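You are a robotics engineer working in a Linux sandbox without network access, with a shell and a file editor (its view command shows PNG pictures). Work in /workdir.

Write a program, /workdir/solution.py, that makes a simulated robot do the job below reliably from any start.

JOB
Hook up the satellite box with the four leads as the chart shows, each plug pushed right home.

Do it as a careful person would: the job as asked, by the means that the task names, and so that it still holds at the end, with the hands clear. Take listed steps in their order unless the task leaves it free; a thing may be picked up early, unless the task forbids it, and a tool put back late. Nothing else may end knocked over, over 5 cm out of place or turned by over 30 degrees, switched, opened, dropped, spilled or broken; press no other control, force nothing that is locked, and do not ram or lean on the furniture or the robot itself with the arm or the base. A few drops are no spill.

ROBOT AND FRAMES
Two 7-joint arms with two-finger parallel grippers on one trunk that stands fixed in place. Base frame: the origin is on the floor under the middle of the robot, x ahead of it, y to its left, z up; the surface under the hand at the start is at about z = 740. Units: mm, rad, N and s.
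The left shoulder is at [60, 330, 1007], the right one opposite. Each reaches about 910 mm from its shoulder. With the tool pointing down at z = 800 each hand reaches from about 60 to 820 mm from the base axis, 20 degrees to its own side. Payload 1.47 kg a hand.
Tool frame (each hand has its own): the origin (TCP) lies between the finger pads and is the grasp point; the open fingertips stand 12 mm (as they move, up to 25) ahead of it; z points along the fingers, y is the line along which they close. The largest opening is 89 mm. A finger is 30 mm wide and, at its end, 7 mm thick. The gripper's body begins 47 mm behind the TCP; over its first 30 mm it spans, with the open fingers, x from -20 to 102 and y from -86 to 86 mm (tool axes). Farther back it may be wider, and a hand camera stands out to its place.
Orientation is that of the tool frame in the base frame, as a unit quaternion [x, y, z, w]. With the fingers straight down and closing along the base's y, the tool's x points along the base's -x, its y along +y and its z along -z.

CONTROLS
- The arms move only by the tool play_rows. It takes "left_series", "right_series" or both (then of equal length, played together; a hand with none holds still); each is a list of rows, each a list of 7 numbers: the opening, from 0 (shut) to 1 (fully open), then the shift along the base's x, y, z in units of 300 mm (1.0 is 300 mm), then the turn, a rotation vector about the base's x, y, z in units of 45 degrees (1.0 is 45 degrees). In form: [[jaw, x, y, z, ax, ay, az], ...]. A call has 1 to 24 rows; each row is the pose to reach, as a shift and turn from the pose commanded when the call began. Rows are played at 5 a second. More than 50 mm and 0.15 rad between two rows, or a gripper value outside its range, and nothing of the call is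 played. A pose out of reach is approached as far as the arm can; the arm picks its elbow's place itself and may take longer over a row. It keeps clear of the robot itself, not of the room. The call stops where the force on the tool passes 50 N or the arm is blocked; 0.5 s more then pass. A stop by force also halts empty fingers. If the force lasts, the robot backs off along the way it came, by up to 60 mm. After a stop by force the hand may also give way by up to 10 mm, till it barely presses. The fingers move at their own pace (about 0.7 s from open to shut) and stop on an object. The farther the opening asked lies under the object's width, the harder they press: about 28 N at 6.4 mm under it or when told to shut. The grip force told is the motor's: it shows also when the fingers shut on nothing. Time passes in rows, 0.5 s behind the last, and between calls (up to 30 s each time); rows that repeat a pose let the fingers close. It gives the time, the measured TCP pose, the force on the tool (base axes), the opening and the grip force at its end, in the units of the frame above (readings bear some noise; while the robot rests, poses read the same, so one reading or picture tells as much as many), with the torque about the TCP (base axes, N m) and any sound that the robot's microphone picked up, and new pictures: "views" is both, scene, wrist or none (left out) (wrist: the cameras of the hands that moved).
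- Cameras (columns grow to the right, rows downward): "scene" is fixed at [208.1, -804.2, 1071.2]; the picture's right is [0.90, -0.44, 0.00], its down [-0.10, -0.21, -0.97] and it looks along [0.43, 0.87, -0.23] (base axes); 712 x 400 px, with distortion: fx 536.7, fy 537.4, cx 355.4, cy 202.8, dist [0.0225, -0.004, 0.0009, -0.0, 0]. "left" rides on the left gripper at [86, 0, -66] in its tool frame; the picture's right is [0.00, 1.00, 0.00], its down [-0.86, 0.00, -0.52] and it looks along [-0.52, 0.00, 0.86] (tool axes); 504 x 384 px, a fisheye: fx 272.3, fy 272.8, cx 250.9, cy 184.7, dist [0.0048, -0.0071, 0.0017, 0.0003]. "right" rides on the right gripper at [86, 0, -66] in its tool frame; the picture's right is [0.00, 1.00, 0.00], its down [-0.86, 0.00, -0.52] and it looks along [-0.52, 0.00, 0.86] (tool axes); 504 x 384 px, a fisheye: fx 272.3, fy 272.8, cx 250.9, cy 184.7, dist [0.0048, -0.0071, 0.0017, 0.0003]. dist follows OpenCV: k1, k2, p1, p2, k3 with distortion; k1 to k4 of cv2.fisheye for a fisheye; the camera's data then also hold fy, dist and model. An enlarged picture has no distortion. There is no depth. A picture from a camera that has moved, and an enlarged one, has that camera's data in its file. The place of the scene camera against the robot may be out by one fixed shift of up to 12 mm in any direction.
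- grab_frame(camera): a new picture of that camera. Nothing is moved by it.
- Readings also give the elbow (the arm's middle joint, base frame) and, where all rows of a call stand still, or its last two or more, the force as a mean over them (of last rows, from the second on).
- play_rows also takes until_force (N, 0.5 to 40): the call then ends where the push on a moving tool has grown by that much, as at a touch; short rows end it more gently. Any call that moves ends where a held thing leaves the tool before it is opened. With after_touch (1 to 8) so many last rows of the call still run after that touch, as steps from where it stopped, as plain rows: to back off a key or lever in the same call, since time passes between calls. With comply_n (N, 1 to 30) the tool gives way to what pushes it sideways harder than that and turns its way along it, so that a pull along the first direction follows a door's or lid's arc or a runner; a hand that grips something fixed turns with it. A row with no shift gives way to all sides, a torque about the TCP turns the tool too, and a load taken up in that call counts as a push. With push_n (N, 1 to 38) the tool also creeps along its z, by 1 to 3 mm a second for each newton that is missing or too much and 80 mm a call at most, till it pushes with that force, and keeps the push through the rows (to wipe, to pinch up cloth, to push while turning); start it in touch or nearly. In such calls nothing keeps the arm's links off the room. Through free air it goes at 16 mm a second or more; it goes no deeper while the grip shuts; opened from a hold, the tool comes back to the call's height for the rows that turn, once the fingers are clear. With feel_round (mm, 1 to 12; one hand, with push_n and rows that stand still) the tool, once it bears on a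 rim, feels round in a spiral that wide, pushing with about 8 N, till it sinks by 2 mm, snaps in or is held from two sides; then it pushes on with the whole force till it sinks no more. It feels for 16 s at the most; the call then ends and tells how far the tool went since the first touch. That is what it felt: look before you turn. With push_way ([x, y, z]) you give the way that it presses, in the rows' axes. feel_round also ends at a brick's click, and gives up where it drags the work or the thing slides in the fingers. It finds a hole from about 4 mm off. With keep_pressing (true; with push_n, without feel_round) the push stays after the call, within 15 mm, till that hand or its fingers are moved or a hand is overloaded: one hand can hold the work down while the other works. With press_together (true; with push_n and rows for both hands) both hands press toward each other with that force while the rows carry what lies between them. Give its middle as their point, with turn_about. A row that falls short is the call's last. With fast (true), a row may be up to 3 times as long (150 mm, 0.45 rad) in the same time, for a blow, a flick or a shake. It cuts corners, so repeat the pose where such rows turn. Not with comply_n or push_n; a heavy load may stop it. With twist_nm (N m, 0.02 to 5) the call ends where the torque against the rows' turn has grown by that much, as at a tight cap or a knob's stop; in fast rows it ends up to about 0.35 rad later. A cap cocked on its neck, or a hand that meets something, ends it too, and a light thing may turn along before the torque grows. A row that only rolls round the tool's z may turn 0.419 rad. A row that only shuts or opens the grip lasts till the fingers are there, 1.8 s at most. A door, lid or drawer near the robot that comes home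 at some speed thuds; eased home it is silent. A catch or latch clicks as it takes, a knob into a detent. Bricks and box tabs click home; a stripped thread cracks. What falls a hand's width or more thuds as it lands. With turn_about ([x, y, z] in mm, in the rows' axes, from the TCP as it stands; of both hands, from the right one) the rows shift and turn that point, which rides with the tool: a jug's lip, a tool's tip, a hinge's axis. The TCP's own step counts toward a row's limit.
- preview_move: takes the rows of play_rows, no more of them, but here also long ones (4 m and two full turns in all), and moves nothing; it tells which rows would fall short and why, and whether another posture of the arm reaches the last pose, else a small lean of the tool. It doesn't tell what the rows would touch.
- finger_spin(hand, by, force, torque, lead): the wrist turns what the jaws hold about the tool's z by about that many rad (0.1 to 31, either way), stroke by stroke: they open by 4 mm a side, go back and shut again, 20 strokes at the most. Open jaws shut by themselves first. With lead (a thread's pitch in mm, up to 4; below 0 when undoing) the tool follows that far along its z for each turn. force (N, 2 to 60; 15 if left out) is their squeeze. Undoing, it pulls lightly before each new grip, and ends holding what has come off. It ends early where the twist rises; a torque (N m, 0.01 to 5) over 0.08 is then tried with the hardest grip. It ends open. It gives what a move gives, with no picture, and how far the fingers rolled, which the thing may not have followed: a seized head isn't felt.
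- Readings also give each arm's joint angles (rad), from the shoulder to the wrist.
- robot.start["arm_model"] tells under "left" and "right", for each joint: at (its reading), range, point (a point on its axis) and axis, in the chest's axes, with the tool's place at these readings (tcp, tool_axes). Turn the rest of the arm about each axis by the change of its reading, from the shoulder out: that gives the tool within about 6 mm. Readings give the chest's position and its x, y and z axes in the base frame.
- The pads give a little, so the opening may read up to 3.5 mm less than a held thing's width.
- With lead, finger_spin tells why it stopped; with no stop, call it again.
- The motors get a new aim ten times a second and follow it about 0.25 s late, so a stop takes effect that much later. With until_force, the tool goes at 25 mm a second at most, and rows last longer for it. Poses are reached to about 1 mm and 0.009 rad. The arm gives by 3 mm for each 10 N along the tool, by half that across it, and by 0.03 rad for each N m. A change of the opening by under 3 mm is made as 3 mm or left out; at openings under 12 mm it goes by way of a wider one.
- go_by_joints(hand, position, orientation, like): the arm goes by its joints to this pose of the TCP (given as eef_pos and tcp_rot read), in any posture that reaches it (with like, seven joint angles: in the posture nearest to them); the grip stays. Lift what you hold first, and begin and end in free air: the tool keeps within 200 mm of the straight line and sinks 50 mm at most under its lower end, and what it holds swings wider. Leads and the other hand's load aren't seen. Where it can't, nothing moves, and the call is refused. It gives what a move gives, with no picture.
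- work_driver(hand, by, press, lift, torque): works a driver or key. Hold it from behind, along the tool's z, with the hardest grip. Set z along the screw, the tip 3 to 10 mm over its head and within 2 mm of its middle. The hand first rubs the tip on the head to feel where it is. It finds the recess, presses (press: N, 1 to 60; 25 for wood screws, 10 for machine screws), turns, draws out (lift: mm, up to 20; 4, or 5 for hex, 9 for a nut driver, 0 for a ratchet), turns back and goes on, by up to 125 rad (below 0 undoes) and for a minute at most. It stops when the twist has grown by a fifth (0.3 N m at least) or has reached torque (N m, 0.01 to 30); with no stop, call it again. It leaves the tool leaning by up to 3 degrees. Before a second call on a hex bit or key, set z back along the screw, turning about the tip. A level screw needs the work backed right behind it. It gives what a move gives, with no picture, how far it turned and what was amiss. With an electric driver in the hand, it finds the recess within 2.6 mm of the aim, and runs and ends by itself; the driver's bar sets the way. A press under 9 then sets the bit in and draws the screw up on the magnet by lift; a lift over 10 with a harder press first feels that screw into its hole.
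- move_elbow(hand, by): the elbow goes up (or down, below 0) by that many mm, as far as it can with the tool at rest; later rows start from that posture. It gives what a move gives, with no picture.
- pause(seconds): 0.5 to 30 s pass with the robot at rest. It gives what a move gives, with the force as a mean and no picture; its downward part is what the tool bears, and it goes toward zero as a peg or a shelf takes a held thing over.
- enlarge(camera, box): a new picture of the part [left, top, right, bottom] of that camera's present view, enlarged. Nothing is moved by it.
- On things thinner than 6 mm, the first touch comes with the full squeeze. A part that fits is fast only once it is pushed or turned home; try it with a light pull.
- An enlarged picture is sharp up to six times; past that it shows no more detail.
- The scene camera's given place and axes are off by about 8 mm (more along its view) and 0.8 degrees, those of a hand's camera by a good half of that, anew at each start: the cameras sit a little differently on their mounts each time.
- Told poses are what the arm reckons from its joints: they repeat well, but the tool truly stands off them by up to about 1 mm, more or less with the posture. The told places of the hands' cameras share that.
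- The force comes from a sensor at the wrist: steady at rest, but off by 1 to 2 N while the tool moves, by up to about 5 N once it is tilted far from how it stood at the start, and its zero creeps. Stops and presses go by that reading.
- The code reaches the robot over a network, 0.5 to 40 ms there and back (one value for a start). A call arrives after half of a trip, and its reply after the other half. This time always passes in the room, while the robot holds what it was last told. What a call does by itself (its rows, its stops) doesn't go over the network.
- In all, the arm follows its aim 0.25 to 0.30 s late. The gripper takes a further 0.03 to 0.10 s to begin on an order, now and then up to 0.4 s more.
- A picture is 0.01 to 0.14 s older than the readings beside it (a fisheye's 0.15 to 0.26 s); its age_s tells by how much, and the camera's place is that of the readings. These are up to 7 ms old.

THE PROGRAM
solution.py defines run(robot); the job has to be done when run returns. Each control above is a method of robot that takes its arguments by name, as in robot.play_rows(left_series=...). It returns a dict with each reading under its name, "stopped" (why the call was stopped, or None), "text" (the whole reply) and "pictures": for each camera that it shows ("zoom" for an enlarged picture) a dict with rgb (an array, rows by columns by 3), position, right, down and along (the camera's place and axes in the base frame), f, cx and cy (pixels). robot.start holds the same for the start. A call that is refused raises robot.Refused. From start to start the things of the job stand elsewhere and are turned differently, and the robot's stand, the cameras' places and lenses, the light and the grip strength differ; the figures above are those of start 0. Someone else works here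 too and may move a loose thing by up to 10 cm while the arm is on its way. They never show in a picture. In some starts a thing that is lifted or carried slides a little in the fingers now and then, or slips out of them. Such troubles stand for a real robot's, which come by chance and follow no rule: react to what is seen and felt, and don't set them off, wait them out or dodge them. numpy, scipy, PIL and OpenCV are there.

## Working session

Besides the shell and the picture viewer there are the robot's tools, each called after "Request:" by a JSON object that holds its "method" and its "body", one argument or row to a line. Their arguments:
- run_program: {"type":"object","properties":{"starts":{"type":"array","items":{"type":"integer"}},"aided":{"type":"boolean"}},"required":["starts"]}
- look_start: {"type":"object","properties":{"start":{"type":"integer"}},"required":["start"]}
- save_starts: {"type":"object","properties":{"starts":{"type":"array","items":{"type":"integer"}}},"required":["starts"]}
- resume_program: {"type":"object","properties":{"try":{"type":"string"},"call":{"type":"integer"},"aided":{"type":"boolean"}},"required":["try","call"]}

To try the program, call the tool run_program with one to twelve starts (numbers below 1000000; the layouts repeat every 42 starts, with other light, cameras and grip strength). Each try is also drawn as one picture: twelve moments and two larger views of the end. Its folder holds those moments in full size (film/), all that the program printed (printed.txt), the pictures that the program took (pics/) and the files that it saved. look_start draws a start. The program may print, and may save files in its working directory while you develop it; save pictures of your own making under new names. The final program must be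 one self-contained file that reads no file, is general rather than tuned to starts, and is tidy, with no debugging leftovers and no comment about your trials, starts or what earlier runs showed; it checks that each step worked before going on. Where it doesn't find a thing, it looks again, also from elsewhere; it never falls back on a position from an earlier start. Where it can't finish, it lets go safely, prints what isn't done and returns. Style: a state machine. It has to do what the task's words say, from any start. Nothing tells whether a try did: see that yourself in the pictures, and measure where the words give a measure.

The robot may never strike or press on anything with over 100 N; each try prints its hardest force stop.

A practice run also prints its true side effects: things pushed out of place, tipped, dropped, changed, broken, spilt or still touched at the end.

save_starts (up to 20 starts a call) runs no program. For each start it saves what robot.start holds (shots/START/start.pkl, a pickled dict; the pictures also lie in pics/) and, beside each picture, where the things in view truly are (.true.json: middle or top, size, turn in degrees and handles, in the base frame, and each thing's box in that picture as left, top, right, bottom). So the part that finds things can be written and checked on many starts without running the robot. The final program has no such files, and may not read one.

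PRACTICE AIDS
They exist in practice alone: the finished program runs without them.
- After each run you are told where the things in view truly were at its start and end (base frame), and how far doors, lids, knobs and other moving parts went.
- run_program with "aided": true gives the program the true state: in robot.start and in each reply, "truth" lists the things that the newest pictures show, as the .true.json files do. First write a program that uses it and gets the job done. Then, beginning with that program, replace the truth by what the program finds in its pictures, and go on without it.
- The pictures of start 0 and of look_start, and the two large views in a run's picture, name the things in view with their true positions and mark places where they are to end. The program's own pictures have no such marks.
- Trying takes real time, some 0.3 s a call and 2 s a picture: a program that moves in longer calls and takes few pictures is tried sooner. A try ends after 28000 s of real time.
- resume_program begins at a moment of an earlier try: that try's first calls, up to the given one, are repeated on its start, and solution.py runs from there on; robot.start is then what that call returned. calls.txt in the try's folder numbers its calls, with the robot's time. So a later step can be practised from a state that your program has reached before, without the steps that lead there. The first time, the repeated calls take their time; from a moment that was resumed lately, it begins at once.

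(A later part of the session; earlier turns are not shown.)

Request:
{"method": "run_program", "body": {
  "starts": [9,3,14,16,27,28,29,31],
  "aided": true
}}

```text
start 9: the program ran to its end; ended at 855 s after 681 calls; force stops 0; side effects: none; picture: runs/021_start9/film.png
truly, at the start (base frame, mm): red lead middle [289.0, 273.0, 743.0]; red plug middle [407.0, 425.0, 746.0], turned -89.0 degrees; red plug middle [413.0, 137.0, 746.0], turned -85.0 degrees; white lead middle [297.0, 191.0, 743.0]; white plug middle [394.0, 257.0, 747.0], turned -98.0 degrees; white plug middle [365.0, 102.0, 747.0], turned -96.0 degrees; yellow lead middle [382.0, -217.0, 743.0]; yellow plug middle [430.0, -112.0, 746.0], turned -69.0 degrees; yellow plug middle [489.0, -261.0, 746.0], turned -69.0 degrees; green lead middle [270.0, -67.0, 738.0]; green plug middle [456.0, 63.0, 746.0], turned -113.0 degrees; green plug middle [322.0, -260.0, 746.0], turned -113.0 degrees; portable television middle [634.0, -163.0, 835.0], turned -95.0 degrees; satellite box middle [598.0, 107.0, 772.0], turned -90.0 degrees; speaker middle [652.0, -340.0, 780.0], turned -100.0 degrees; hook-up chart middle [811.0, 165.0, 909.0], turned -91.0 degrees
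truly, at the end (base frame, mm): red lead middle [382.0, 320.0, 751.0]; red plug middle [520.0, 417.0, 776.0], turned -90.0 degrees; red plug middle [496.0, 257.0, 749.0], turned -66.0 degrees; white lead middle [434.0, 292.0, 756.0]; white plug middle [520.0, 363.0, 776.0], turned -90.0 degrees; white plug middle [512.0, 225.0, 776.0], turned -87.0 degrees; yellow lead middle [448.0, -72.0, 760.0]; yellow plug middle [525.0, -16.0, 776.0], turned -88.0 degrees; yellow plug middle [543.0, -123.0, 776.0], turned -95.0 degrees; green lead middle [423.0, -158.0, 753.0]; green plug middle [525.0, 34.0, 776.0], turned -87.0 degrees; green plug middle [573.0, -326.0, 776.0], turned -100.0 degrees; speaker middle [655.0, -340.0, 780.0], turned -100.0 degrees; portable television middle [636.0, -162.0, 835.0], turned -96.0 degrees
Not done: the red lead is not in the box's POWER socket.

start 3: the program ran to its end; ended at 792 s after 575 calls; force stops 0; side effects: none; picture: runs/021_start3/film.png
truly, at the start (base frame, mm): red lead middle [395.0, 207.0, 742.0]; red plug middle [536.0, 333.0, 746.0], turned -98.0 degrees; red plug middle [494.0, 46.0, 746.0], turned -98.0 degrees; white lead middle [446.0, 155.0, 743.0]; white plug middle [518.0, 245.0, 747.0], turned -83.0 degrees; white plug middle [538.0, 86.0, 747.0], turned -83.0 degrees; yellow lead middle [476.0, -154.0, 743.0]; yellow plug middle [570.0, -88.0, 746.0], turned -99.0 degrees; yellow plug middle [545.0, -246.0, 746.0], turned -99.0 degrees; green lead middle [382.0, -132.0, 742.0]; green plug middle [555.0, -3.0, 746.0], turned -108.0 degrees; green plug middle [449.0, -337.0, 746.0], turned -108.0 degrees; satellite box middle [719.0, 18.0, 772.0], turned -82.0 degrees
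truly, at the end (base frame, mm): red lead middle [507.0, 165.0, 753.0]; red plug middle [620.0, 317.0, 776.0], turned -90.0 degrees; red plug middle [631.0, 32.0, 776.0], turned -82.0 degrees; white lead middle [535.0, 191.0, 762.0]; white plug middle [619.0, 263.0, 776.0], turned -90.0 degrees; white plug middle [616.0, 127.0, 776.0], turned -82.0 degrees; yellow lead middle [560.0, -172.0, 761.0]; yellow plug middle [651.0, -112.0, 776.0], turned -83.0 degrees; yellow plug middle [641.0, -229.0, 776.0], turned -91.0 degrees; green lead middle [540.0, -248.0, 751.0]; green plug middle [647.0, -63.0, 776.0], turned -82.0 degrees; green plug middle [687.0, -428.0, 776.0], turned -96.0 degrees

start 14: the program ran to its end; ended at 801 s after 591 calls; force stops 1, the hardest at 50 N; side effects: none; picture: runs/021_start14/film.png
truly, at the start (base frame, mm): red lead middle [395.0, 191.0, 737.0]; red plug middle [568.0, 266.0, 747.0], turned -115.0 degrees; red plug middle [439.0, 9.0, 747.0], turned -117.0 degrees; white lead middle [535.0, 274.0, 743.0]; white plug middle [617.0, 355.0, 747.0], turned -90.0 degrees; white plug middle [618.0, 195.0, 747.0], turned -89.0 degrees; yellow lead middle [455.0, -88.0, 747.0]; yellow plug middle [506.0, 18.0, 746.0], turned -71.0 degrees; yellow plug middle [557.0, -133.0, 746.0], turned -71.0 degrees; green lead middle [423.0, -196.0, 742.0]; green plug middle [552.0, -22.0, 746.0], turned -91.0 degrees; green plug middle [548.0, -372.0, 746.0], turned -91.0 degrees; portable television middle [752.0, -208.0, 835.0], turned -95.0 degrees; speaker middle [741.0, -375.0, 780.0], turned -93.0 degrees
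truly, at the end (base frame, mm): red lead middle [550.0, 224.0, 753.0]; red plug middle [670.0, 367.0, 776.0], turned -90.0 degrees; red plug middle [672.0, 87.0, 776.0], turned -91.0 degrees; white lead middle [587.0, 248.0, 760.0]; white plug middle [669.0, 313.0, 776.0], turned -90.0 degrees; white plug middle [673.0, 183.0, 776.0], turned -91.0 degrees; yellow lead middle [585.0, -114.0, 765.0]; yellow plug middle [670.0, -59.0, 776.0], turned -92.0 degrees; yellow plug middle [672.0, -168.0, 776.0], turned -95.0 degrees; green lead middle [542.0, -184.0, 751.0]; green plug middle [673.0, -9.0, 776.0], turned -91.0 degrees; green plug middle [660.0, -371.0, 776.0], turned -93.0 degrees; speaker middle [743.0, -375.0, 780.0], turned -93.0 degrees

start 16: the program ran to its end; ended at 981 s after 715 calls; force stops 0; side effects: none; picture: runs/021_start16/film.png
truly, at the start (base frame, mm): red lead middle [449.0, 150.0, 743.0]; red plug middle [559.0, 311.0, 746.0], turned -82.0 degrees; red plug middle [600.0, 23.0, 746.0], turned -82.0 degrees; white lead middle [436.0, 94.0, 743.0]; white plug middle [524.0, 169.0, 747.0], turned -94.0 degrees; white plug middle [514.0, 9.0, 747.0], turned -94.0 degrees; yellow lead middle [510.0, -172.0, 743.0]; yellow plug middle [613.0, -121.0, 746.0], turned -108.0 degrees; yellow plug middle [564.0, -273.0, 746.0], turned -108.0 degrees; green lead middle [483.0, -217.0, 742.0]; green plug middle [585.0, -27.0, 746.0], turned -82.0 degrees; green plug middle [631.0, -374.0, 746.0], turned -82.0 degrees; portable television middle [782.0, -258.0, 835.0], turned -90.0 degrees
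truly, at the end (base frame, mm): red lead middle [546.0, 177.0, 753.0]; red plug middle [670.0, 317.0, 776.0], turned -90.0 degrees; red plug middle [687.0, 42.0, 775.0], turned -93.0 degrees; white lead middle [596.0, 197.0, 759.0]; white plug middle [669.0, 263.0, 776.0], turned -90.0 degrees; white plug middle [692.0, 137.0, 775.0], turned -90.0 degrees; yellow lead middle [598.0, -164.0, 762.0]; yellow plug middle [678.0, -103.0, 776.0], turned -95.0 degrees; yellow plug middle [687.0, -227.0, 776.0], turned -90.0 degrees; green lead middle [599.0, -228.0, 752.0]; green plug middle [683.0, -54.0, 776.0], turned -93.0 degrees; green plug middle [763.0, -422.0, 776.0], turned -118.0 degrees

start 27: the program ran to its end; ended at 837 s after 654 calls; force stops 0; side effects: none; picture: runs/021_start27/film.png
truly, at the start (base frame, mm): red lead middle [373.0, 285.0, 726.0]; red plug middle [526.0, 389.0, 746.0], turned -106.0 degrees; red plug middle [444.0, 110.0, 747.0], turned -106.0 degrees; white lead middle [500.0, 259.0, 743.0]; white plug middle [596.0, 323.0, 747.0], turned -100.0 degrees; white plug middle [568.0, 165.0, 747.0], turned -100.0 degrees; yellow lead middle [436.0, -63.0, 744.0]; yellow plug middle [521.0, 28.0, 747.0], turned -79.0 degrees; yellow plug middle [516.0, -136.0, 747.0], turned -83.0 degrees; green lead middle [495.0, -55.0, 742.0]; green plug middle [615.0, 125.0, 746.0], turned -88.0 degrees; green plug middle [627.0, -225.0, 746.0], turned -88.0 degrees
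truly, at the end (base frame, mm): red lead middle [555.0, 320.0, 752.0]; red plug middle [670.0, 467.0, 776.0], turned -90.0 degrees; red plug middle [677.0, 189.0, 776.0], turned -79.0 degrees; white lead middle [581.0, 343.0, 762.0]; white plug middle [669.0, 413.0, 776.0], turned -90.0 degrees; white plug middle [658.0, 283.0, 776.0], turned -79.0 degrees; yellow lead middle [596.0, -4.0, 761.0]; yellow plug middle [704.0, 46.0, 776.0], turned -81.0 degrees; yellow plug middle [658.0, -61.0, 776.0], turned -90.0 degrees; green lead middle [615.0, -72.0, 752.0]; green plug middle [697.0, 95.0, 776.0], turned -79.0 degrees; green plug middle [794.0, -246.0, 776.0], turned -116.0 degrees

start 28: the program ran to its end; ended at 794 s after 630 calls; force stops 0; side effects: none; picture: runs/021_start28/film.png
truly, at the start (base frame, mm): red lead middle [344.0, 383.0, 742.0]; red plug middle [426.0, 552.0, 746.0], turned -76.0 degrees; red plug middle [495.0, 270.0, 746.0], turned -76.0 degrees; white lead middle [272.0, 208.0, 744.0]; white plug middle [352.0, 292.0, 747.0], turned -89.0 degrees; white plug middle [357.0, 130.0, 748.0], turned -87.0 degrees; yellow lead middle [289.0, -23.0, 745.0]; yellow plug middle [403.0, 15.0, 746.0], turned -111.0 degrees; yellow plug middle [328.0, -126.0, 746.0], turned -113.0 degrees; green lead middle [293.0, -16.0, 742.0]; green plug middle [442.0, 141.0, 746.0], turned -97.0 degrees; green plug middle [396.0, -207.0, 746.0], turned -98.0 degrees; portable television middle [603.0, -102.0, 835.0], turned -95.0 degrees; satellite box middle [626.0, 157.0, 772.0], turned -89.0 degrees; speaker middle [675.0, -279.0, 780.0], turned -99.0 degrees; hook-up chart middle [810.0, 183.0, 909.0], turned -90.0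 degrees
truly, at the end (base frame, mm): red lead middle [414.0, 325.0, 752.0]; red plug middle [520.0, 467.0, 776.0], turned -90.0 degrees; red plug middle [551.0, 186.0, 776.0], turned -92.0 degrees; white lead middle [454.0, 342.0, 762.0]; white plug middle [520.0, 413.0, 776.0], turned -90.0 degrees; white plug middle [555.0, 282.0, 776.0], turned -91.0 degrees; yellow lead middle [443.0, 0.0, 761.0]; yellow plug middle [545.0, 41.0, 776.0], turned -94.0 degrees; yellow plug middle [512.0, -63.0, 776.0], turned -96.0 degrees; green lead middle [447.0, -83.0, 751.0]; green plug middle [550.0, 90.0, 776.0], turned -92.0 degrees; green plug middle [598.0, -266.0, 776.0], turned -99.0 degrees; portable television middle [606.0, -102.0, 835.0], turned -96.0 degrees; speaker middle [680.0, -279.0, 780.0], turned -99.0 degrees

start 29: the program ran to its end; ended at 850 s after 724 calls; force stops 0; side effects: none; picture: runs/021_start29/film.png
truly, at the start (base frame, mm): red lead middle [299.0, 168.0, 743.0]; red plug middle [422.0, 313.0, 746.0], turned -91.0 degrees; red plug middle [413.0, 27.0, 747.0], turned -81.0 degrees; white lead middle [380.0, 209.0, 743.0]; white plug middle [486.0, 253.0, 747.0], turned -112.0 degrees; white plug middle [427.0, 104.0, 747.0], turned -112.0 degrees; yellow lead middle [381.0, -224.0, 743.0]; yellow plug middle [474.0, -156.0, 746.0], turned -98.0 degrees; yellow plug middle [452.0, -315.0, 746.0], turned -98.0 degrees; green lead middle [261.0, -140.0, 740.0]; green plug middle [446.0, -21.0, 746.0], turned -111.0 degrees; green plug middle [314.0, -346.0, 746.0], turned -112.0 degrees; portable television middle [614.0, -249.0, 835.0], turned -90.0 degrees; satellite box middle [633.0, 11.0, 772.0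], turned -87.0 degrees; hook-up chart middle [821.0, 38.0, 909.0], turned -90.0 degrees; speaker middle [640.0, -450.0, 780.0], turned -104.0 degrees
truly, at the end (base frame, mm): red lead middle [416.0, 130.0, 748.0]; red plug middle [520.0, 317.0, 776.0], turned -90.0 degrees; red plug middle [516.0, -43.0, 749.0], turned -91.0 degrees; white lead middle [447.0, 190.0, 762.0]; white plug middle [519.0, 263.0, 776.0], turned -90.0 degrees; white plug middle [541.0, 128.0, 776.0], turned -86.0 degrees; yellow lead middle [451.0, -160.0, 761.0]; yellow plug middle [554.0, -113.0, 776.0], turned -88.0 degrees; yellow plug middle [518.0, -218.0, 776.0], turned -90.0 degrees; green lead middle [445.0, -216.0, 751.0]; green plug middle [554.0, -63.0, 776.0], turned -87.0 degrees; green plug middle [563.0, -430.0, 776.0], turned -104.0 degrees; speaker middle [644.0, -451.0, 780.0], turned -104.0 degrees; portable television middle [615.0, -249.0, 835.0], turned -91.0 degrees
Not done: the red lead is not in the box's POWER socket.

start 31: the program ran to its end; ended at 800 s after 616 calls; force stops 0; side effects: none; picture: runs/021_start31/film.png
truly, at the start (base frame, mm): red lead middle [474.0, 256.0, 742.0]; red plug middle [612.0, 384.0, 746.0], turned -97.0 degrees; red plug middle [574.0, 96.0, 746.0], turned -97.0 degrees; white lead middle [539.0, 175.0, 743.0]; white plug middle [595.0, 270.0, 747.0], turned -72.0 degrees; white plug middle [644.0, 118.0, 747.0], turned -72.0 degrees; yellow lead middle [523.0, -259.0, 743.0]; yellow plug middle [604.0, -177.0, 746.0], turned -88.0 degrees; yellow plug middle [608.0, -337.0, 746.0], turned -88.0 degrees; green lead middle [517.0, -248.0, 742.0]; green plug middle [647.0, -76.0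, 746.0], turned -91.0 degrees; green plug middle [640.0, -426.0, 746.0], turned -91.0 degrees
truly, at the end (base frame, mm): red lead middle [563.0, 173.0, 753.0]; red plug middle [670.0, 317.0, 776.0], turned -90.0 degrees; red plug middle [696.0, 36.0, 776.0], turned -88.0 degrees; white lead middle [596.0, 200.0, 761.0]; white plug middle [669.0, 263.0, 776.0], turned -90.0 degrees; white plug middle [692.0, 131.0, 776.0], turned -87.0 degrees; yellow lead middle [609.0, -160.0, 761.0]; yellow plug middle [703.0, -110.0, 776.0], turned -89.0 degrees; yellow plug middle [687.0, -213.0, 776.0], turned -88.0 degrees; green lead middle [574.0, -232.0, 752.0]; green plug middle [703.0, -60.0, 776.0], turned -87.0 degrees; green plug middle [702.0, -414.0, 776.0], turned -96.0 degrees
```

```bash
cd /workdir; python3 dev/rep.py 021
```

```text
021_start3 t783 Yb:H*! Wb:H* Wo:.* Yt:.>* Gb:H* Rb:H* Ro:.* Gs:U.>>* VU FU  slid b5 s17 t0 
021_start9 t852 Yt:.>* Yb:igcae!HHp* Wo:i?gcaep* Wb:igcae!HHp* Gb:H*[gap0.8 0.9]g!HHp>[NOSNAP][search][search][search]![search] Rb:i[CLEAR] Ro:.* Gs:.>*U Rb:i[CLEAR] Rb:i[CLEAR] Rb:i[CLEAR] Rb:i[CLEAR] Rb:i[CLEAR] Rb:i[CLEAR] Rb:i[CLEAR] F  slid b11 s3 t2 Not done: the red lead is not in the box's POWER socket.
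021_start14 t798 Yb:H*! Wo:.* Wb:igcae!Hp*! Yt:.>>* Gb:H* Rb:H* Gs:.>*U Ro:i[CLEAR] Ro:.* V F  slid b5 s3 t13 
021_start16 t978 Yb:H* Yt:.>* Wo:.* Wb:i???[CLEAR]??? Rb:H* Gb:H* Gs:.>* Ro:U.* Wb:igcae!HHp!>>*[gap1.0 0.97]gHp>[NOSNAP][gap0.9 0.97]gHp>[NOSNAP][gap1.2 0.97] V[gap1.2 0.97] F  slid b29 s2 t2 
021_start27 t833 Yb:H* Wb:igcae?H?p>!* Yt:.>* Gb:i??gcaeHp!>* Rb:igcae?H?p>* Gs:.>>* Wo:[search]i???[CLEAR]? Ro:.* Wo:i??gcaep* V????[search][search][search][search] F  slid b12 s17 t1 
021_start28 t791 Yb:H!* Yt:.>* Rb:H* Wb:UH!>* Gb:H!* Gs:.>* Ro:.*[gap-0.8 0.9] Wo:i[CLEAR]? Wo:.* V[gap0.9 0.97][gap0.9 0.96]gHp>[NOSNAP]! V F  slid b14 s4 t3 
021_start29 t847 Yb:H!* Wb:H* Wo:.* Yt:U.>* Gb:H* Rb:i[CLEAR]! Ro:.* Gs:i??gcaep*U Rb:i[CLEAR]! Rb:i?[CLEAR]?! Rb:i?[CLEAR]?! Rb:i?[CLEAR]?! Rb:i?[CLEAR]?! Rb:i?[CLEAR]?! Rb:i?[CLEAR]?! F  slid b6 s4 t1 Not done: the red lead is not in the box's POWER socket.
021_start31 t792 Wo:.* Wb:H* Yt:.>* Gb:i?gcaeHp*[gap0.8 0.9]gHp>[NOSNAP] Yb:H* Rb:H* Ro:.*[gap-0.8 0.91] Gs:[search].>* V[gap-1.2 0.91] FU  slid b11 s3 t3 
```

```bash
cd /workdir && python3 dev/rep.py 021 -v | head -100; wc -l parts/*.py
```

```text
021_start3 t783 Yb:H*! Wb:H* Wo:.* Yt:.>* Gb:H* Rb:H* Ro:.* Gs:U.>>* VU FU  slid b5 s17 t0 
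      p21   ! right stopped in row 1 (left hand): the held thing left the tool; the commanded pose is now the  None [ 638.6 -116.5  802.9] [-0.2  0.4 -0.1] []
021_start9 t852 Yt:.>* Yb:igcae!HHp* Wo:i?gcaep* Wb:igcae!HHp* Gb:H*[gap0.8 0.9]g!HHp>[NOSNAP][search][search][search]![search] Rb:i[CLEAR] Ro:.* Gs:.>*U Rb:i[CLEAR] Rb:i[CLEAR] Rb:i[CLEAR] Rb:i[CLEAR] Rb:i[CLEAR] Rb:i[CLEAR] Rb:i[CLEAR] F  slid b11 s3 t2 Not done: the red lead is not in the box's POWER socket.
      p31   ! left stopped in row 1 (left hand): the held thing left the tool; the commanded pose is now the  None [600.6 184.5 829.3] [-1.6 -1.3  2.5] []
      p36   reach? [526.5 362.6 799.5] left : row 3 (row 3: the arm would meet the robot's body; short by 6.0 mm and 0.0 rad; another postu
      p48   ! right stopped in row 1 (right hand): the held thing left the tool; the commanded pose is now the None [602.1  34.4 829.3] [-1.0  0.0  2.7] []
      p58   ! left stopped in row 1 (left hand): the held thing left the tool; the commanded pose is now the  None [604.6 235.7 829.2] [-1.4 -1.6  2.1] []
      p58   ! left None None [352.5 278.3 916.2] [-0.9 -0.9 -0.8] ["left hand out of reach, approached as far as the arm can: row 3 (row 3: the arm would meet the robot's body; short by 10.0 mm and 0.0 rad)"]
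021_start14 t798 Yb:H*! Wo:.* Wb:igcae!Hp*! Yt:.>>* Gb:H* Rb:H* Gs:.>*U Ro:i[CLEAR] Ro:.* V F  slid b5 s3 t13 
      p21   ! right stopped in row 1 (left hand): the held thing left the tool; the commanded pose is now the  None [657.3 -60.2 800.3] [-0.6 -1.1 -2.1] []
      p38   ! right stopped in row 1 (right hand): the force on the tool passed its limit at 50 N (the reading None [766.4 -15.3 834.8] [0.1 0.2 0.8] []
      p38   ! left stopped in row 1 (right hand): the held thing left the tool; the commanded pose is now the None [659.0 182.4 800.0] [ 0.4  0.1 -0.5] []
021_start16 t978 Yb:H* Yt:.>* Wo:.* Wb:i???[CLEAR]??? Rb:H* Gb:H* Gs:.>* Ro:U.* Wb:igcae!HHp!>>*[gap1.0 0.97]gHp>[NOSNAP][gap0.9 0.97]gHp>[NOSNAP][gap1.2 0.97] V[gap1.2 0.97] F  slid b29 s2 t2 
      p43   reach? [651.7 123.1 799.4] left : row 2, 3, 4, 5 (row 2: joint 7 at its end; short by 10.0 mm and 0.262 rad; another posture of
      p43   reach? [655.3 123.5 798.0] left : row 2, 3, 4, 5 (row 2: joint 7 at its end; short by 9.0 mm and 0.244 rad; another posture of 
      p43   reach? [658.5 123.8 796.3] left : row 2, 3, 4, 5 (row 2: joint 7 at its end; short by 9.0 mm and 0.227 rad; another posture of 
      p44   reach? [502.6  22.8 767.0] left : row 2, 3 (row 2: joint 7 at its end; short by 6.0 mm and 0.227 rad; another posture of the ar
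      p44   reach? [552.6 109.4 767.0] left : row 4 (row 4: joint 7 at its end; short by 41.0 mm and 1.99 rad; another posture of the arm r
      p44   reach? [502.6 122.8 767.0] left : row 4 (row 4: joint 7 at its end; short by 40.0 mm and 1.92 rad; another posture of the arm r
      p83   ! right stopped in row 1 (right hand): the held thing left the tool; the commanded pose is now the None [760.3 -61.1 829.6] [-0.2  1.0  2.0] []
      p83   ! left stopped in row 1 (right hand): the held thing left the tool; the commanded pose is now the None [631.3 120.2 797.3] [-1.3  0.0 -0.5] []
021_start27 t833 Yb:H* Wb:igcae?H?p>!* Yt:.>* Gb:i??gcaeHp!>* Rb:igcae?H?p>* Gs:.>>* Wo:[search]i???[CLEAR]? Ro:.* Wo:i??gcaep* V????[search][search][search][search] F  slid b12 s17 t1 
      p33   reach? [780.2 109.5 826.1] right : row 2, 3, 4 (row 2: the arm is stretched; short by 53.0 mm and 0.035 rad; no clear posture r
      p33   reach? [799.2 105.9 824.3] right : row 2, 3, 4 (row 2: the arm is stretched; short by 29.0 mm and 0.209 rad; no clear posture r
      p33   ! left stopped in row 1 (right hand): the held thing left the tool; the commanded pose is now the None [635.1 281.5 799.4] [ 5.0 -0.3 -2.4] []
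      p50   reach? [667.6 125.6 871.4] right : row 2, 3 (row 2: the arm is stretched; short by 28.0 mm and 0.332 rad; no clear posture reac
      p50   reach? [646.1 125.6 877.0] right : row 2, 3 (row 2: the arm is stretched; short by 31.0 mm and 0.192 rad; no clear posture reac
      p54   ! right stopped in row 1 (left hand): the held thing left the tool; the commanded pose is now the  None [667.7  92.8 800.8] [ 0.3  0.2 -0.4] []
      p64   reach? [802.5  55.8 826.3] right : row 2, 3, 4 (row 2: the arm is stretched; short by 44.0 mm and 0.035 rad; no clear posture r
      p64   reach? [821.4  52.8 824.5] right : row 2, 3, 4 (row 2: the arm is stretched; short by 28.0 mm and 0.209 rad; no clear posture r
021_start28 t791 Yb:H!* Yt:.>* Rb:H* Wb:UH!>* Gb:H!* Gs:.>* Ro:.*[gap-0.8 0.9] Wo:i[CLEAR]? Wo:.* V[gap0.9 0.97][gap0.9 0.96]gHp>[NOSNAP]! V F  slid b14 s4 t3 
      p22   ! right stopped in row 1 (left hand): the held thing left the tool; the commanded pose is now the  None [521.2  35.4 800.9] [-1.4  1.0 -0.6] []
      p46   ! left stopped in row 1 (right hand): the held thing left the tool; the commanded pose is now the None [516.4 276.3 799.7] [-1.2  0.3  0.6] []
      p54   ! right stopped in row 1 (left hand): the held thing left the tool; the commanded pose is now the  None [525.3  89.0 800.2] [-2.5  0.8 -0.4] []
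      p74   reach? [336.8 350.7 765.8] left : row 3 (row 3: the arm would meet the robot's body; short by 34.0 mm and 0.0 rad; another post
      p87   ! left stopped in row 1 (right hand): the held thing left the tool; the commanded pose is now the None [546.6 281.6 797.3] [-0.5  0.2  0.5] []
021_start29 t847 Yb:H!* Wb:H* Wo:.* Yt:U.>* Gb:H* Rb:i[CLEAR]! Ro:.* Gs:i??gcaep*U Rb:i[CLEAR]! Rb:i?[CLEAR]?! Rb:i?[CLEAR]?! Rb:i?[CLEAR]?! Rb:i?[CLEAR]?! Rb:i?[CLEAR]?! Rb:i?[CLEAR]?! F  slid b6 s4 t1 Not done: the red lead is not in the box's POWER socket.
      p21   ! right stopped in row 1 (left hand): the held thing left the tool; the commanded pose is now the  None [ 533.8 -114.1  800.9] [ 0.6 -0.1 -0.9] []
      p60   ! left stopped in row 2 (left hand): the force on the tool changed by as much as was asked; the c None [501.6 -52.3 794.3] [0.1 0.0 2.7] []
      p77   reach? [ 566.1 -431.3  800.6] right : row 2, 3, 4, 5 (row 2: the arm would meet the robot's body; short by 13.0 mm and 0.122 ra
      p77   reach? [ 569.5 -432.2  799.2] right : row 3, 5, 6 (row 3: the arm would meet the robot's body; short by 57.0 mm and 0.0 rad; an
      p87   ! left stopped in row 2 (left hand): the force on the tool changed by as much as was asked; the c None [505.0 -51.0 796.3] [-0.3  0.1  2.3] []
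      p91   reach? [573.6 -54.5 873.0] left : row 2, 3 (row 2: joint 1 at its end; short by 13.0 mm and 0.052 rad; another posture of the a
      p92   reach? [576.6 -63.6 871.5] left : row 2, 3 (row 2: joint 1 at its end; short by 18.0 mm and 0.087 rad; another posture of the a
      p92   ! left stopped in row 2 (left hand): the force on the tool changed by as much as was asked; the c None [500.1 -54.7 777.9] [-0.7 -1.0  0.1] []
021_start31 t792 Wo:.* Wb:H* Yt:.>* Gb:i?gcaeHp*[gap0.8 0.9]gHp>[NOSNAP] Yb:H* Rb:H* Ro:.*[gap-0.8 0.91] Gs:[search].>* V[gap-1.2 0.91] FU  slid b11 s3 t3 
      p42   reach? [701.6 -76.9 871.4] right : row 2, 3 (row 2: the arm is stretched; short by 3.0 mm and 0.035 rad; no clear posture reach
  171 parts/10_head.py
  116 parts/20_view.py
  213 parts/30_devices.py
  231 parts/40_plugs.py
  184 parts/50_arm.py
   91 parts/60_plan.py
  536 parts/70_job.py
   19 parts/99_debug.py
 1561 total
```

```bash
cd /workdir && cat parts/10_head.py parts/50_arm.py parts/60_plan.py
```

```text
"""Hook up the satellite box with its four leads, as the chart shows.

A state machine (class Job) finds the devices and the plugs with the hand
cameras, then takes one plug after the other, lines it up with its socket by
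eye and pushes it home by feel.  Lengths are in mm, forces in N, angles in rad.
"""
from collections import Counter
from dataclasses import dataclass
from enum import Enum

import cv2
import numpy as np
from scipy import ndimage
from scipy.optimize import least_squares, minimize
from scipy.spatial.transform import Rotation

DEG = np.pi / 180
UP = np.array([0.0, 0.0, 1.0])
SIDE = {"left": 1.0, "right": -1.0}


# ---------------------------------------------------------------- the things

@dataclass(frozen=True)
class Socket:
    offset: float        # to the left of the middle of the device's face
    hole: tuple          # (diameter,) or (width, height)
    label: tuple         # width and height of the lettering over it


@dataclass(frozen=True)
class Device:
    size: tuple          # width, depth and height of the case
    shades: tuple        # of the face, the socket plates and the lettering
    sockets: dict
    screwed_down: bool = False


@dataclass(frozen=True)
class Lead:
    ends: tuple          # the two sockets that the chart joins, the left one first
    hand: str
    width: float         # of a plug's body
    height: float
    nose: float          # length of the metal part
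    nose_size: tuple     # its width and height


DEVICES = {
    "box": Device((300, 150, 64), (0.5, 0.75, 0.1), {
        "DISH IN": Socket(122, (10.2,), (38, 7.5)),
        "NETWORK": Socket(74, (13.2, 9.2), (38, 5.3)),
        "POWER": Socket(26, (6.7,), (38, 7.0)),
        "USB": Socket(-22, (13.2, 5.7), (27, 9.0)),
        "AUDIO": Socket(-70, (4.7,), (38, 8.7)),
        "VIDEO": Socket(-120, (15.2, 5.7), (38, 9.0))}),
    "television": Device((138, 163, 64), (0.15, 0.75, 0.75), {
        "VIDEO": Socket(30, (15.2, 5.7), (38, 9.0)),
        "PHONES": Socket(-30, (4.7,), (38, 6.7))}),
    "outlet": Device((108, 60, 64), (0.7, 0.72, 0.1), {
        "POWER": Socket(27, (6.7,), (38, 7.0)),
        "DISH": Socket(-27, (10.2,), (30, 9.0))}, screwed_down=True),
    "speaker": Device((110, 140, 80), (0.25, 0.7, 0.7), {
        "INPUT": Socket(0, (4.7,), (38, 9.3))}),
}

CHART = {
    "red": Lead((("outlet", "POWER"), ("box", "POWER")), "left", 13, 13, 9.5, (5.5, 5.5)),
    "white": Lead((("outlet", "DISH"), ("box", "DISH IN")), "left", 15, 15, 9, (9, 9)),
    "yellow": Lead((("box", "VIDEO"), ("television", "VIDEO")), "right", 21, 12, 9, (14, 4.5)),
    "green": Lead((("box", "AUDIO"), ("speaker", "INPUT")), "right", 12, 12, 14, (3.5, 3.5)),
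}

TABLE_Z = 740.0
SOCKET_HEIGHT = 36.0
PLATE = (28.0, 19.0)
BODY = 30.0              # length of a plug's body; the plug's frame lies in its middle
ROUNDING = 3.0           # of the body's edges
BOOT = (10.0, 4.5, 3.0)  # the cone behind the body: length, root radius, end radius
CORD = 2.0               # radius

FINGER_REACH = 25.0      # of the nearly shut fingers past the TCP
FINGER_HALF = 15.0
FINGER_THICK = 7.0


# ------------------------------------------------------------------ geometry

def unit(v):
    return v / np.maximum(np.linalg.norm(v, axis=-1, keepdims=True), 1e-9)


def wrap(angle):
    return (angle + np.pi) % (2 * np.pi) - np.pi


def ahead(yaw):
    return np.array([np.cos(yaw), np.sin(yaw), 0.0])


def leftward(yaw):
    return np.array([-np.sin(yaw), np.cos(yaw), 0.0])


def turn(vector):
    return cv2.Rodrigues(np.asarray(vector, float))[0]


def turn_between(start, end):
    return Rotation.from_matrix(end @ start.T).as_rotvec()


def heading(yaw, pitch=0.0, roll=0.0):
    """Axes (forward, left, up) of a thing; a pitch above zero raises its nose."""
    return turn([0, 0, yaw]) @ turn([0, -pitch, 0]) @ turn([roll, 0, 0])


def hand_axes(yaw, lean, roll=0.0):
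    """Tool axes with the fingers down, leaning forward, and the camera behind them."""
    return heading(yaw, 0.0, roll) @ heading(0.0, lean) @ np.diag([-1.0, 1.0, -1.0])


@dataclass
class Pose:
    place: np.ndarray
    axes: np.ndarray

    def __call__(self, points):
        return np.asarray(points, float) @ self.axes.T + self.place

    def __matmul__(self, other):
        return Pose(self(other.place), self.axes @ other.axes)

    def inverse(self):
        return Pose(-self.place @ self.axes, self.axes.T)

    def local(self, points):
        return (np.asarray(points, float) - self.place) @ self.axes

    def shifted(self, by):
        return Pose(self.place + by, self.axes)

    def nudged(self, by):
        """Shifted by by[:3] and turned by by[3:6], both in its own axes."""
        return Pose(self(by[:3]), self.axes @ turn(by[3:6]))

    @property
    def yaw(self):
        return np.arctan2(self.axes[1, 0], self.axes[0, 0])

    @property
    def pitch(self):
        return np.arcsin(np.clip(self.axes[2, 0], -1, 1))


def box_corners(low, high):
    return np.array([[x, y, z] for x in (low[0], high[0]) for y in (low[1], high[1])
                     for z in (low[2], high[2])], float)


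def solids(name):
    """The boxes (low and high corner) that a device fills, in the frame of its face."""
    width, depth, height = DEVICES[name].size
    boxes = [((0, -width / 2, -SOCKET_HEIGHT), (depth, width / 2, height - SOCKET_HEIGHT))]
    if name == "television":
        boxes.append(((118, -85, height - SOCKET_HEIGHT), (depth, 85, 190 - SOCKET_HEIGHT)))
    if name == "outlet":
        boxes.append(((15, -76, -SOCKET_HEIGHT), (45, 76, 5 - SOCKET_HEIGHT)))
    return boxes


# ------------------------------------------------------------------ the arms

WIDEST = 89.0
HOLDING_FORCE = 33.0
TRAVEL_Z = TABLE_Z + 125     # a TCP this high keeps the fingers over all but the television's screen


def hand_points(opening):
    """Points all over a hand, in its tool frame."""
    half = opening / 2
    boxes = [((-FINGER_HALF, -half - FINGER_THICK, 5), (FINGER_HALF, half + FINGER_THICK, FINGER_REACH)),
             ((-FINGER_HALF, -half - 18, -25), (FINGER_HALF, half + 18, 5)),
             ((-20, -half - 42, -77), (20, half + 42, -25)),
             ((-40, -62, -200), (40, 62, -77)),
             ((20, -22, -100), (125, 22, -47))]
    return np.vstack([np.stack(np.meshgrid(*(np.linspace(a, b, int((b - a) / 15) + 2) for a, b in zip(low, high))),
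                               axis=-1).reshape(-1, 3) for low, high in boxes])


def clearance(points, obstacles):
    """The least distance from these points to any of the boxes (frame, low corner, high corner)."""
    return min(np.linalg.norm(local - np.clip(local, low, high), axis=1).min()
               for frame, low, high in obstacles for local in [frame.local(points)])


def poses_between(start, end, pace, twist=0.13):
    shift, swing = end.place - start.place, turn_between(start.axes, end.axes)
    count = int(max(np.linalg.norm(shift) / pace, np.linalg.norm(swing) / twist)) + 1
    return [Pose(start.place + shift * part, turn(swing * part) @ start.axes)
            for part in np.arange(1, count + 1) / count]


def raised(pose, height):
    return pose.shifted(UP * max(0.0, height - pose.place[2]))


class Arm:
    """One arm with its gripper and camera, and its latest readings."""

    def __init__(self, robot, hand):
        self.robot, self.hand, self.side = robot, hand, SIDE[hand]
        self.sounds = set()
        self.read(robot.start)
        self.tare()
        self.opening = WIDEST
        self.easy_joints = self.joints
        self.fix = np.zeros(7)
        self.lens = View(robot.start["pictures"][hand], self.fix)
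        self.mount = self.pose.inverse() @ self.lens.told

    def read(self, reply):
        self.pose = Pose(np.array(reply[f"{self.hand}_eef_pos"], float),
                         Rotation.from_quat(reply[f"{self.hand}_tcp_rot"]).as_matrix())
        self.force = np.array(reply.get(f"{self.hand}_mean force", reply[f"{self.hand}_force"]), float)
        self.joints = list(reply[f"{self.hand}_joint angles"])
        self.width = reply[f"{self.hand}_grip_width"]
        self.sounds |= {sound for sound in ("snap", "pop") if sound in str(reply.get("heard"))}
        self.heard = reply.get("heard")  #D

    def tare(self):
        """Take the hand as bearing no load now."""
        self.idle_force, self.aim = self.force, self.pose.place

    @property
    def load(self):
        return self.force - self.idle_force

    def row(self, shift, swing):
        return [float(value) for value in (self.opening / WIDEST, *(shift / 300), *(swing / (45 * DEG)))]

    def rows_to(self, poses):
        return [self.row(pose.place - self.pose.place, turn_between(self.pose.axes, pose.axes)) for pose in poses]

    def play(self, rows, **options):
        """Play these rows; False if the call was stopped."""
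        reply = self.robot.play_rows(**{f"{self.hand}_series": rows}, **options)
        self.read(reply)
        if reply["stopped"] or self.heard not in (None, "snap") or "reach" in reply["text"]: log("   !", self.hand, str(reply["stopped"])[:90], self.heard, self.pose.place, self.force, [l for l in reply["text"].split("\n") if "reach" in l])  #D
        if reply["stopped"]:
            self.aim = self.pose.place
        return not reply["stopped"]

    def move(self, *targets, pace=40.0, rest=1, **options):
        """Go through these poses on straight lines; False if the hand was stopped or fell short."""
        poses = [pose for start, end in zip((self.pose, *targets), targets) for pose in poses_between(start, end, pace)]
        while poses:
            batch, poses = poses[:20], poses[20:]
            if (not self.play(self.rows_to(batch + batch[-1:] * rest), **options)
                    or np.linalg.norm(self.pose.place - batch[-1].place) > 6
                    or np.linalg.norm(turn_between(self.pose.axes, batch[-1].axes)) > 0.04):
                return False
            if poses:
                poses = poses_between(self.pose, poses[0], pace) + poses[1:]
        return True

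    def nudge(self, shift, swing=(0, 0, 0), rest=0, **options):
        """Change the commanded pose by a small step."""
        self.aim = self.aim + shift
        return self.play([self.row(np.asarray(shift, float), np.asarray(swing, float))] * (1 + rest), **options)

    def ease_off(self):
        """Give way till the hand barely presses."""
        self.nudge(0.8 * (self.pose.place - self.aim), rest=2)
        for _ in range(4):
            if np.linalg.norm(self.load) > 3:
                self.nudge(self.load * [0.35, 0.2, 0.2], rest=2)

    def grip(self, opening):
        self.opening = opening
        self.nudge([0, 0, 0], rest=3)

    def can_travel(self, target, *onward):
        return self.reaches(raised(self.pose, TRAVEL_Z), raised(target, TRAVEL_Z), target, *onward)

    def travel(self, target, opening=WIDEST):
        """Go up, across and down to that pose; the fingers take the opening once they are up."""
        if self.pose.place[2] < TRAVEL_Z - 10:
            self.move(raised(self.pose, TRAVEL_Z), pace=25, rest=0)
        self.opening = opening
        return self.move(raised(target, TRAVEL_Z), target, rest=2)

    @property
    def twisted(self):
        """Has the shoulder wound round toward the end of its range?"""
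        return abs(self.joints[0] - self.easy_joints[0]) > 2.2

    def untwist(self):
        try:
            self.read(self.robot.go_by_joints(hand=self.hand, position=self.pose.place.tolist(), like=self.easy_joints,
                                              orientation=Rotation.from_matrix(self.pose.axes).as_quat().tolist()))
            log("   untwist", np.array(self.joints), self.pose.place)  #D
        except self.robot.Refused:
            log("   untwist", traceback.format_exc()[-300:])  #D
            pass

    def drag(self, pinch, goal):
        """Take that hold, bring it to the goal low over the table and let go."""
        if not self.travel(pinch.tool.shifted(UP * 45), pinch.opening):
            return
        if not self.move(pinch.tool, until_force=4):
            self.nudge(UP * 0.7)
        self.grip(0.0)
        log("   pinch", self.width, self.pose.place - pinch.tool.place)  #D
        if 1 < self.width < pinch.width + 2:
            self.move(self.pose.shifted(UP * 7), goal.shifted(UP * 7), goal.shifted(UP), until_force=4)
        self.grip(pinch.opening)

    def hold_down(self, touch):
        """Press down on a thing where the hand touches it at that pose."""
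        above = touch.shifted(UP * 22)
        if not (self.can_travel(above, touch) and self.travel(above, 20)):
            return False
        self.tare()
        if self.move(touch.shifted(-UP * 5), until_force=5):
            return False
        for _ in range(8):
            if self.load[2] < HOLDING_FORCE - 3:
                self.nudge((HOLDING_FORCE - self.load[2]) * np.array([-0.08, 0, -0.15]), rest=2)
                log("    down", self.pose.place - touch.place, self.load)  #D
        log("   hold", self.pose.place - touch.place, self.load)  #D
        return self.load[2] > HOLDING_FORCE / 2

    def reaches(self, *poses):
        reply = self.robot.preview_move(**{f"{self.hand}_series": self.rows_to(poses)})
        if "fall short" in reply["text"]: log("   reach?", poses[-1].place, reply["text"][:230])  #D
        return "fall short" not in reply["text"]

    def viewpoint(self, point, yaw, slant, distance, lean):
        """The tool pose whose camera sees the point from that far, slant away from straight above."""
        axes = hand_axes(yaw, lean)
        eye = point + distance * (np.cos(slant) * UP - np.sin(slant) * ahead(yaw))
        return Pose(eye - axes @ self.mount.place, axes)

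    def picture(self):
        return View(self.robot.grab_frame(camera=self.hand)["pictures"][self.hand], self.fix)

    def zoom(self, point, half):
        """An enlarged picture round that point, half pixels of the plain picture each way."""
        pixel = self.lens.project(self.lens.told((self.pose @ self.mount).local(point)), self.fix)
        pixel = np.clip(pixel, half, np.array(self.lens.grey.shape[::-1]) - half).astype(int)
        box = [int(value) for value in (*(pixel - half), *(pixel + half))]
        return View(self.robot.enlarge(camera=self.hand, box=box)["pictures"]["zoom"], self.fix)


# ------------------------------------------------------------------ planning

LEANS = np.array([20, 10, 2]) * DEG     # how far forward the fingers may point while they hold a plug
BARE_FRONT = 4.5                        # so much of a plug's body stands out before the fingers
SPECKS = 5                              # square mm of another lead that don't count as being in the way


@dataclass
class Pinch:
    """A hold on a plug or on its cord that is good for dragging it."""
    tool: Pose
    opening: float
    width: float


def grip_pose(plug, yaw, lean):
    """The tool pose for taking that plug by its body, the fingertips just off the table."""
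    pitch = np.clip(plug.pitch, -lean, LEANS[0] + 3 * DEG - lean)
    axes = hand_axes(0, lean)
    toe, heel = axes @ [-FINGER_HALF, 0, FINGER_REACH], axes @ [FINGER_HALF, 0, FINGER_REACH]
    tool = Pose(plug.place, heading(yaw, pitch)) @ Pose(np.array([BODY / 2 - BARE_FRONT - toe[0], 0, -6 - heel[2]]), axes)
    return raised(tool, TABLE_Z + 1.6 - (tool.axes @ [FINGER_HALF, 0, FINGER_REACH])[2])


def squared(held):
    """A plug's pose in the tool's frame once the pads have centred and squared it."""
    forward, left = unit(held.axes[:, 0] * [1, 0, 1]), np.array([0.0, 1.0, 0.0])
    return Pose(held.place * [1, 0, 1], np.column_stack([forward, left, np.cross(forward, left)]))


def good_hold(held):
    """Can a plug that is held so be pushed home, with the hand clear of the device and the table?"""
    toe = held.local([-FINGER_HALF, 0, FINGER_REACH])
    return toe[0] < BODY / 2 - 1 and -5 * DEG < np.arcsin(held.axes[2, 0]) < 37 * DEG


def free_opening(table, colour, plug):
    """The widest opening at which the fingers fit round that plug clear of other leads, or None."""
    for spare in (14, 10, 6):
        opening = CHART[colour].width + spare
        if table.crowding(colour, plug, -26, 13, opening / 2 + FINGER_THICK) <= SPECKS:
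            return opening
    return None


def pinches(table, colour, plug):
    """Holds for dragging that plug, the best first: on its body, on its cord, or high over a cord beside it."""
    width = CHART[colour].width
    body = [Pose(plug([x, 0, 0]), heading(plug.yaw)) for x in (0, -8, 8, -18, 18)]
    holds = [(frame, 2.0, width) for frame in body] + [(frame, 0.8, 2 * CORD) for frame in table.cord(colour, plug)]
    holds = [hold for hold in holds if table.covers(hold[0].place)
             and table.crowding(colour, hold[0], -18, 18, hold[2] / 2 + 6 + FINGER_THICK) <= SPECKS]
    body.sort(key=lambda frame: table.crowding(colour, frame, -18, 18, width / 2 + 5) // 20)
    for frame, height, across in holds + [(frame, 5.5, width) for frame in body]:
        for yaw in sorted((frame.yaw, wrap(frame.yaw + np.pi)), key=abs):
            yield Pinch(Pose(np.r_[frame.place[:2], TABLE_Z + height + FINGER_REACH], hand_axes(yaw, 0)),
                        across + 9, across)


def resting_places(table, colour, plug, obstacles, drawback):
    """Poses near a plug where it would be free to take, the best first; drawback rates a place."""
    places = []
    for swing in {np.clip(-plug.yaw, -most, most) for most in (0.0, 45 * DEG, 90 * DEG)}:
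        for shift in [np.zeros(3)] + [far * ahead(way) for far in (25, 45, 70, 100) for way in np.arange(12) * 30 * DEG]:
            place = lying_pose(colour, *(plug.place + shift)[:2], plug.yaw + swing)
            points = place(plug_corners(colour, 12))
            if (table.covers(points) and clearance(points, obstacles) > 15
                    and table.crowding(colour, place, -35, 30, CHART[colour].width / 2 + 16) <= SPECKS):
                near = table.crowding(colour, place, -60, 40, CHART[colour].width / 2 + 32) > SPECKS
                places.append((np.linalg.norm(shift) + 70 * abs(place.yaw) + 45 * near + drawback(place), place))
    return [place for _, place in sorted(places, key=lambda item: item[0])
            if np.linalg.norm(place.place - plug.place) > 20 or abs(wrap(place.yaw - plug.yaw)) > 20 * DEG]


def is_clear(way, points, obstacles, least):
    """Do these points of the tool keep that far from the obstacles all along the way?"""
    return all(clearance(pose(points), obstacles) > least
               for start, end in zip(way, way[1:]) for pose in [start] + poses_between(start, end, 10))


def find_way(start, goal, points, obstacles):
    """Poses that lead from start to goal with these points of the tool clear of the obstacles, or None."""
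    least = min(8.0, clearance(np.vstack([start(points), goal(points)]), obstacles) - 0.5)
    for back in (0, 30, 60, 100):
        lane = min(start.place[0], goal.place[0]) - back
        way = [Pose(np.r_[lane, pose.place[1:]], pose.axes) for pose in (start, goal) if back] + [goal]
        if is_clear([start] + way, points, obstacles, least):
            return way
    return None
```

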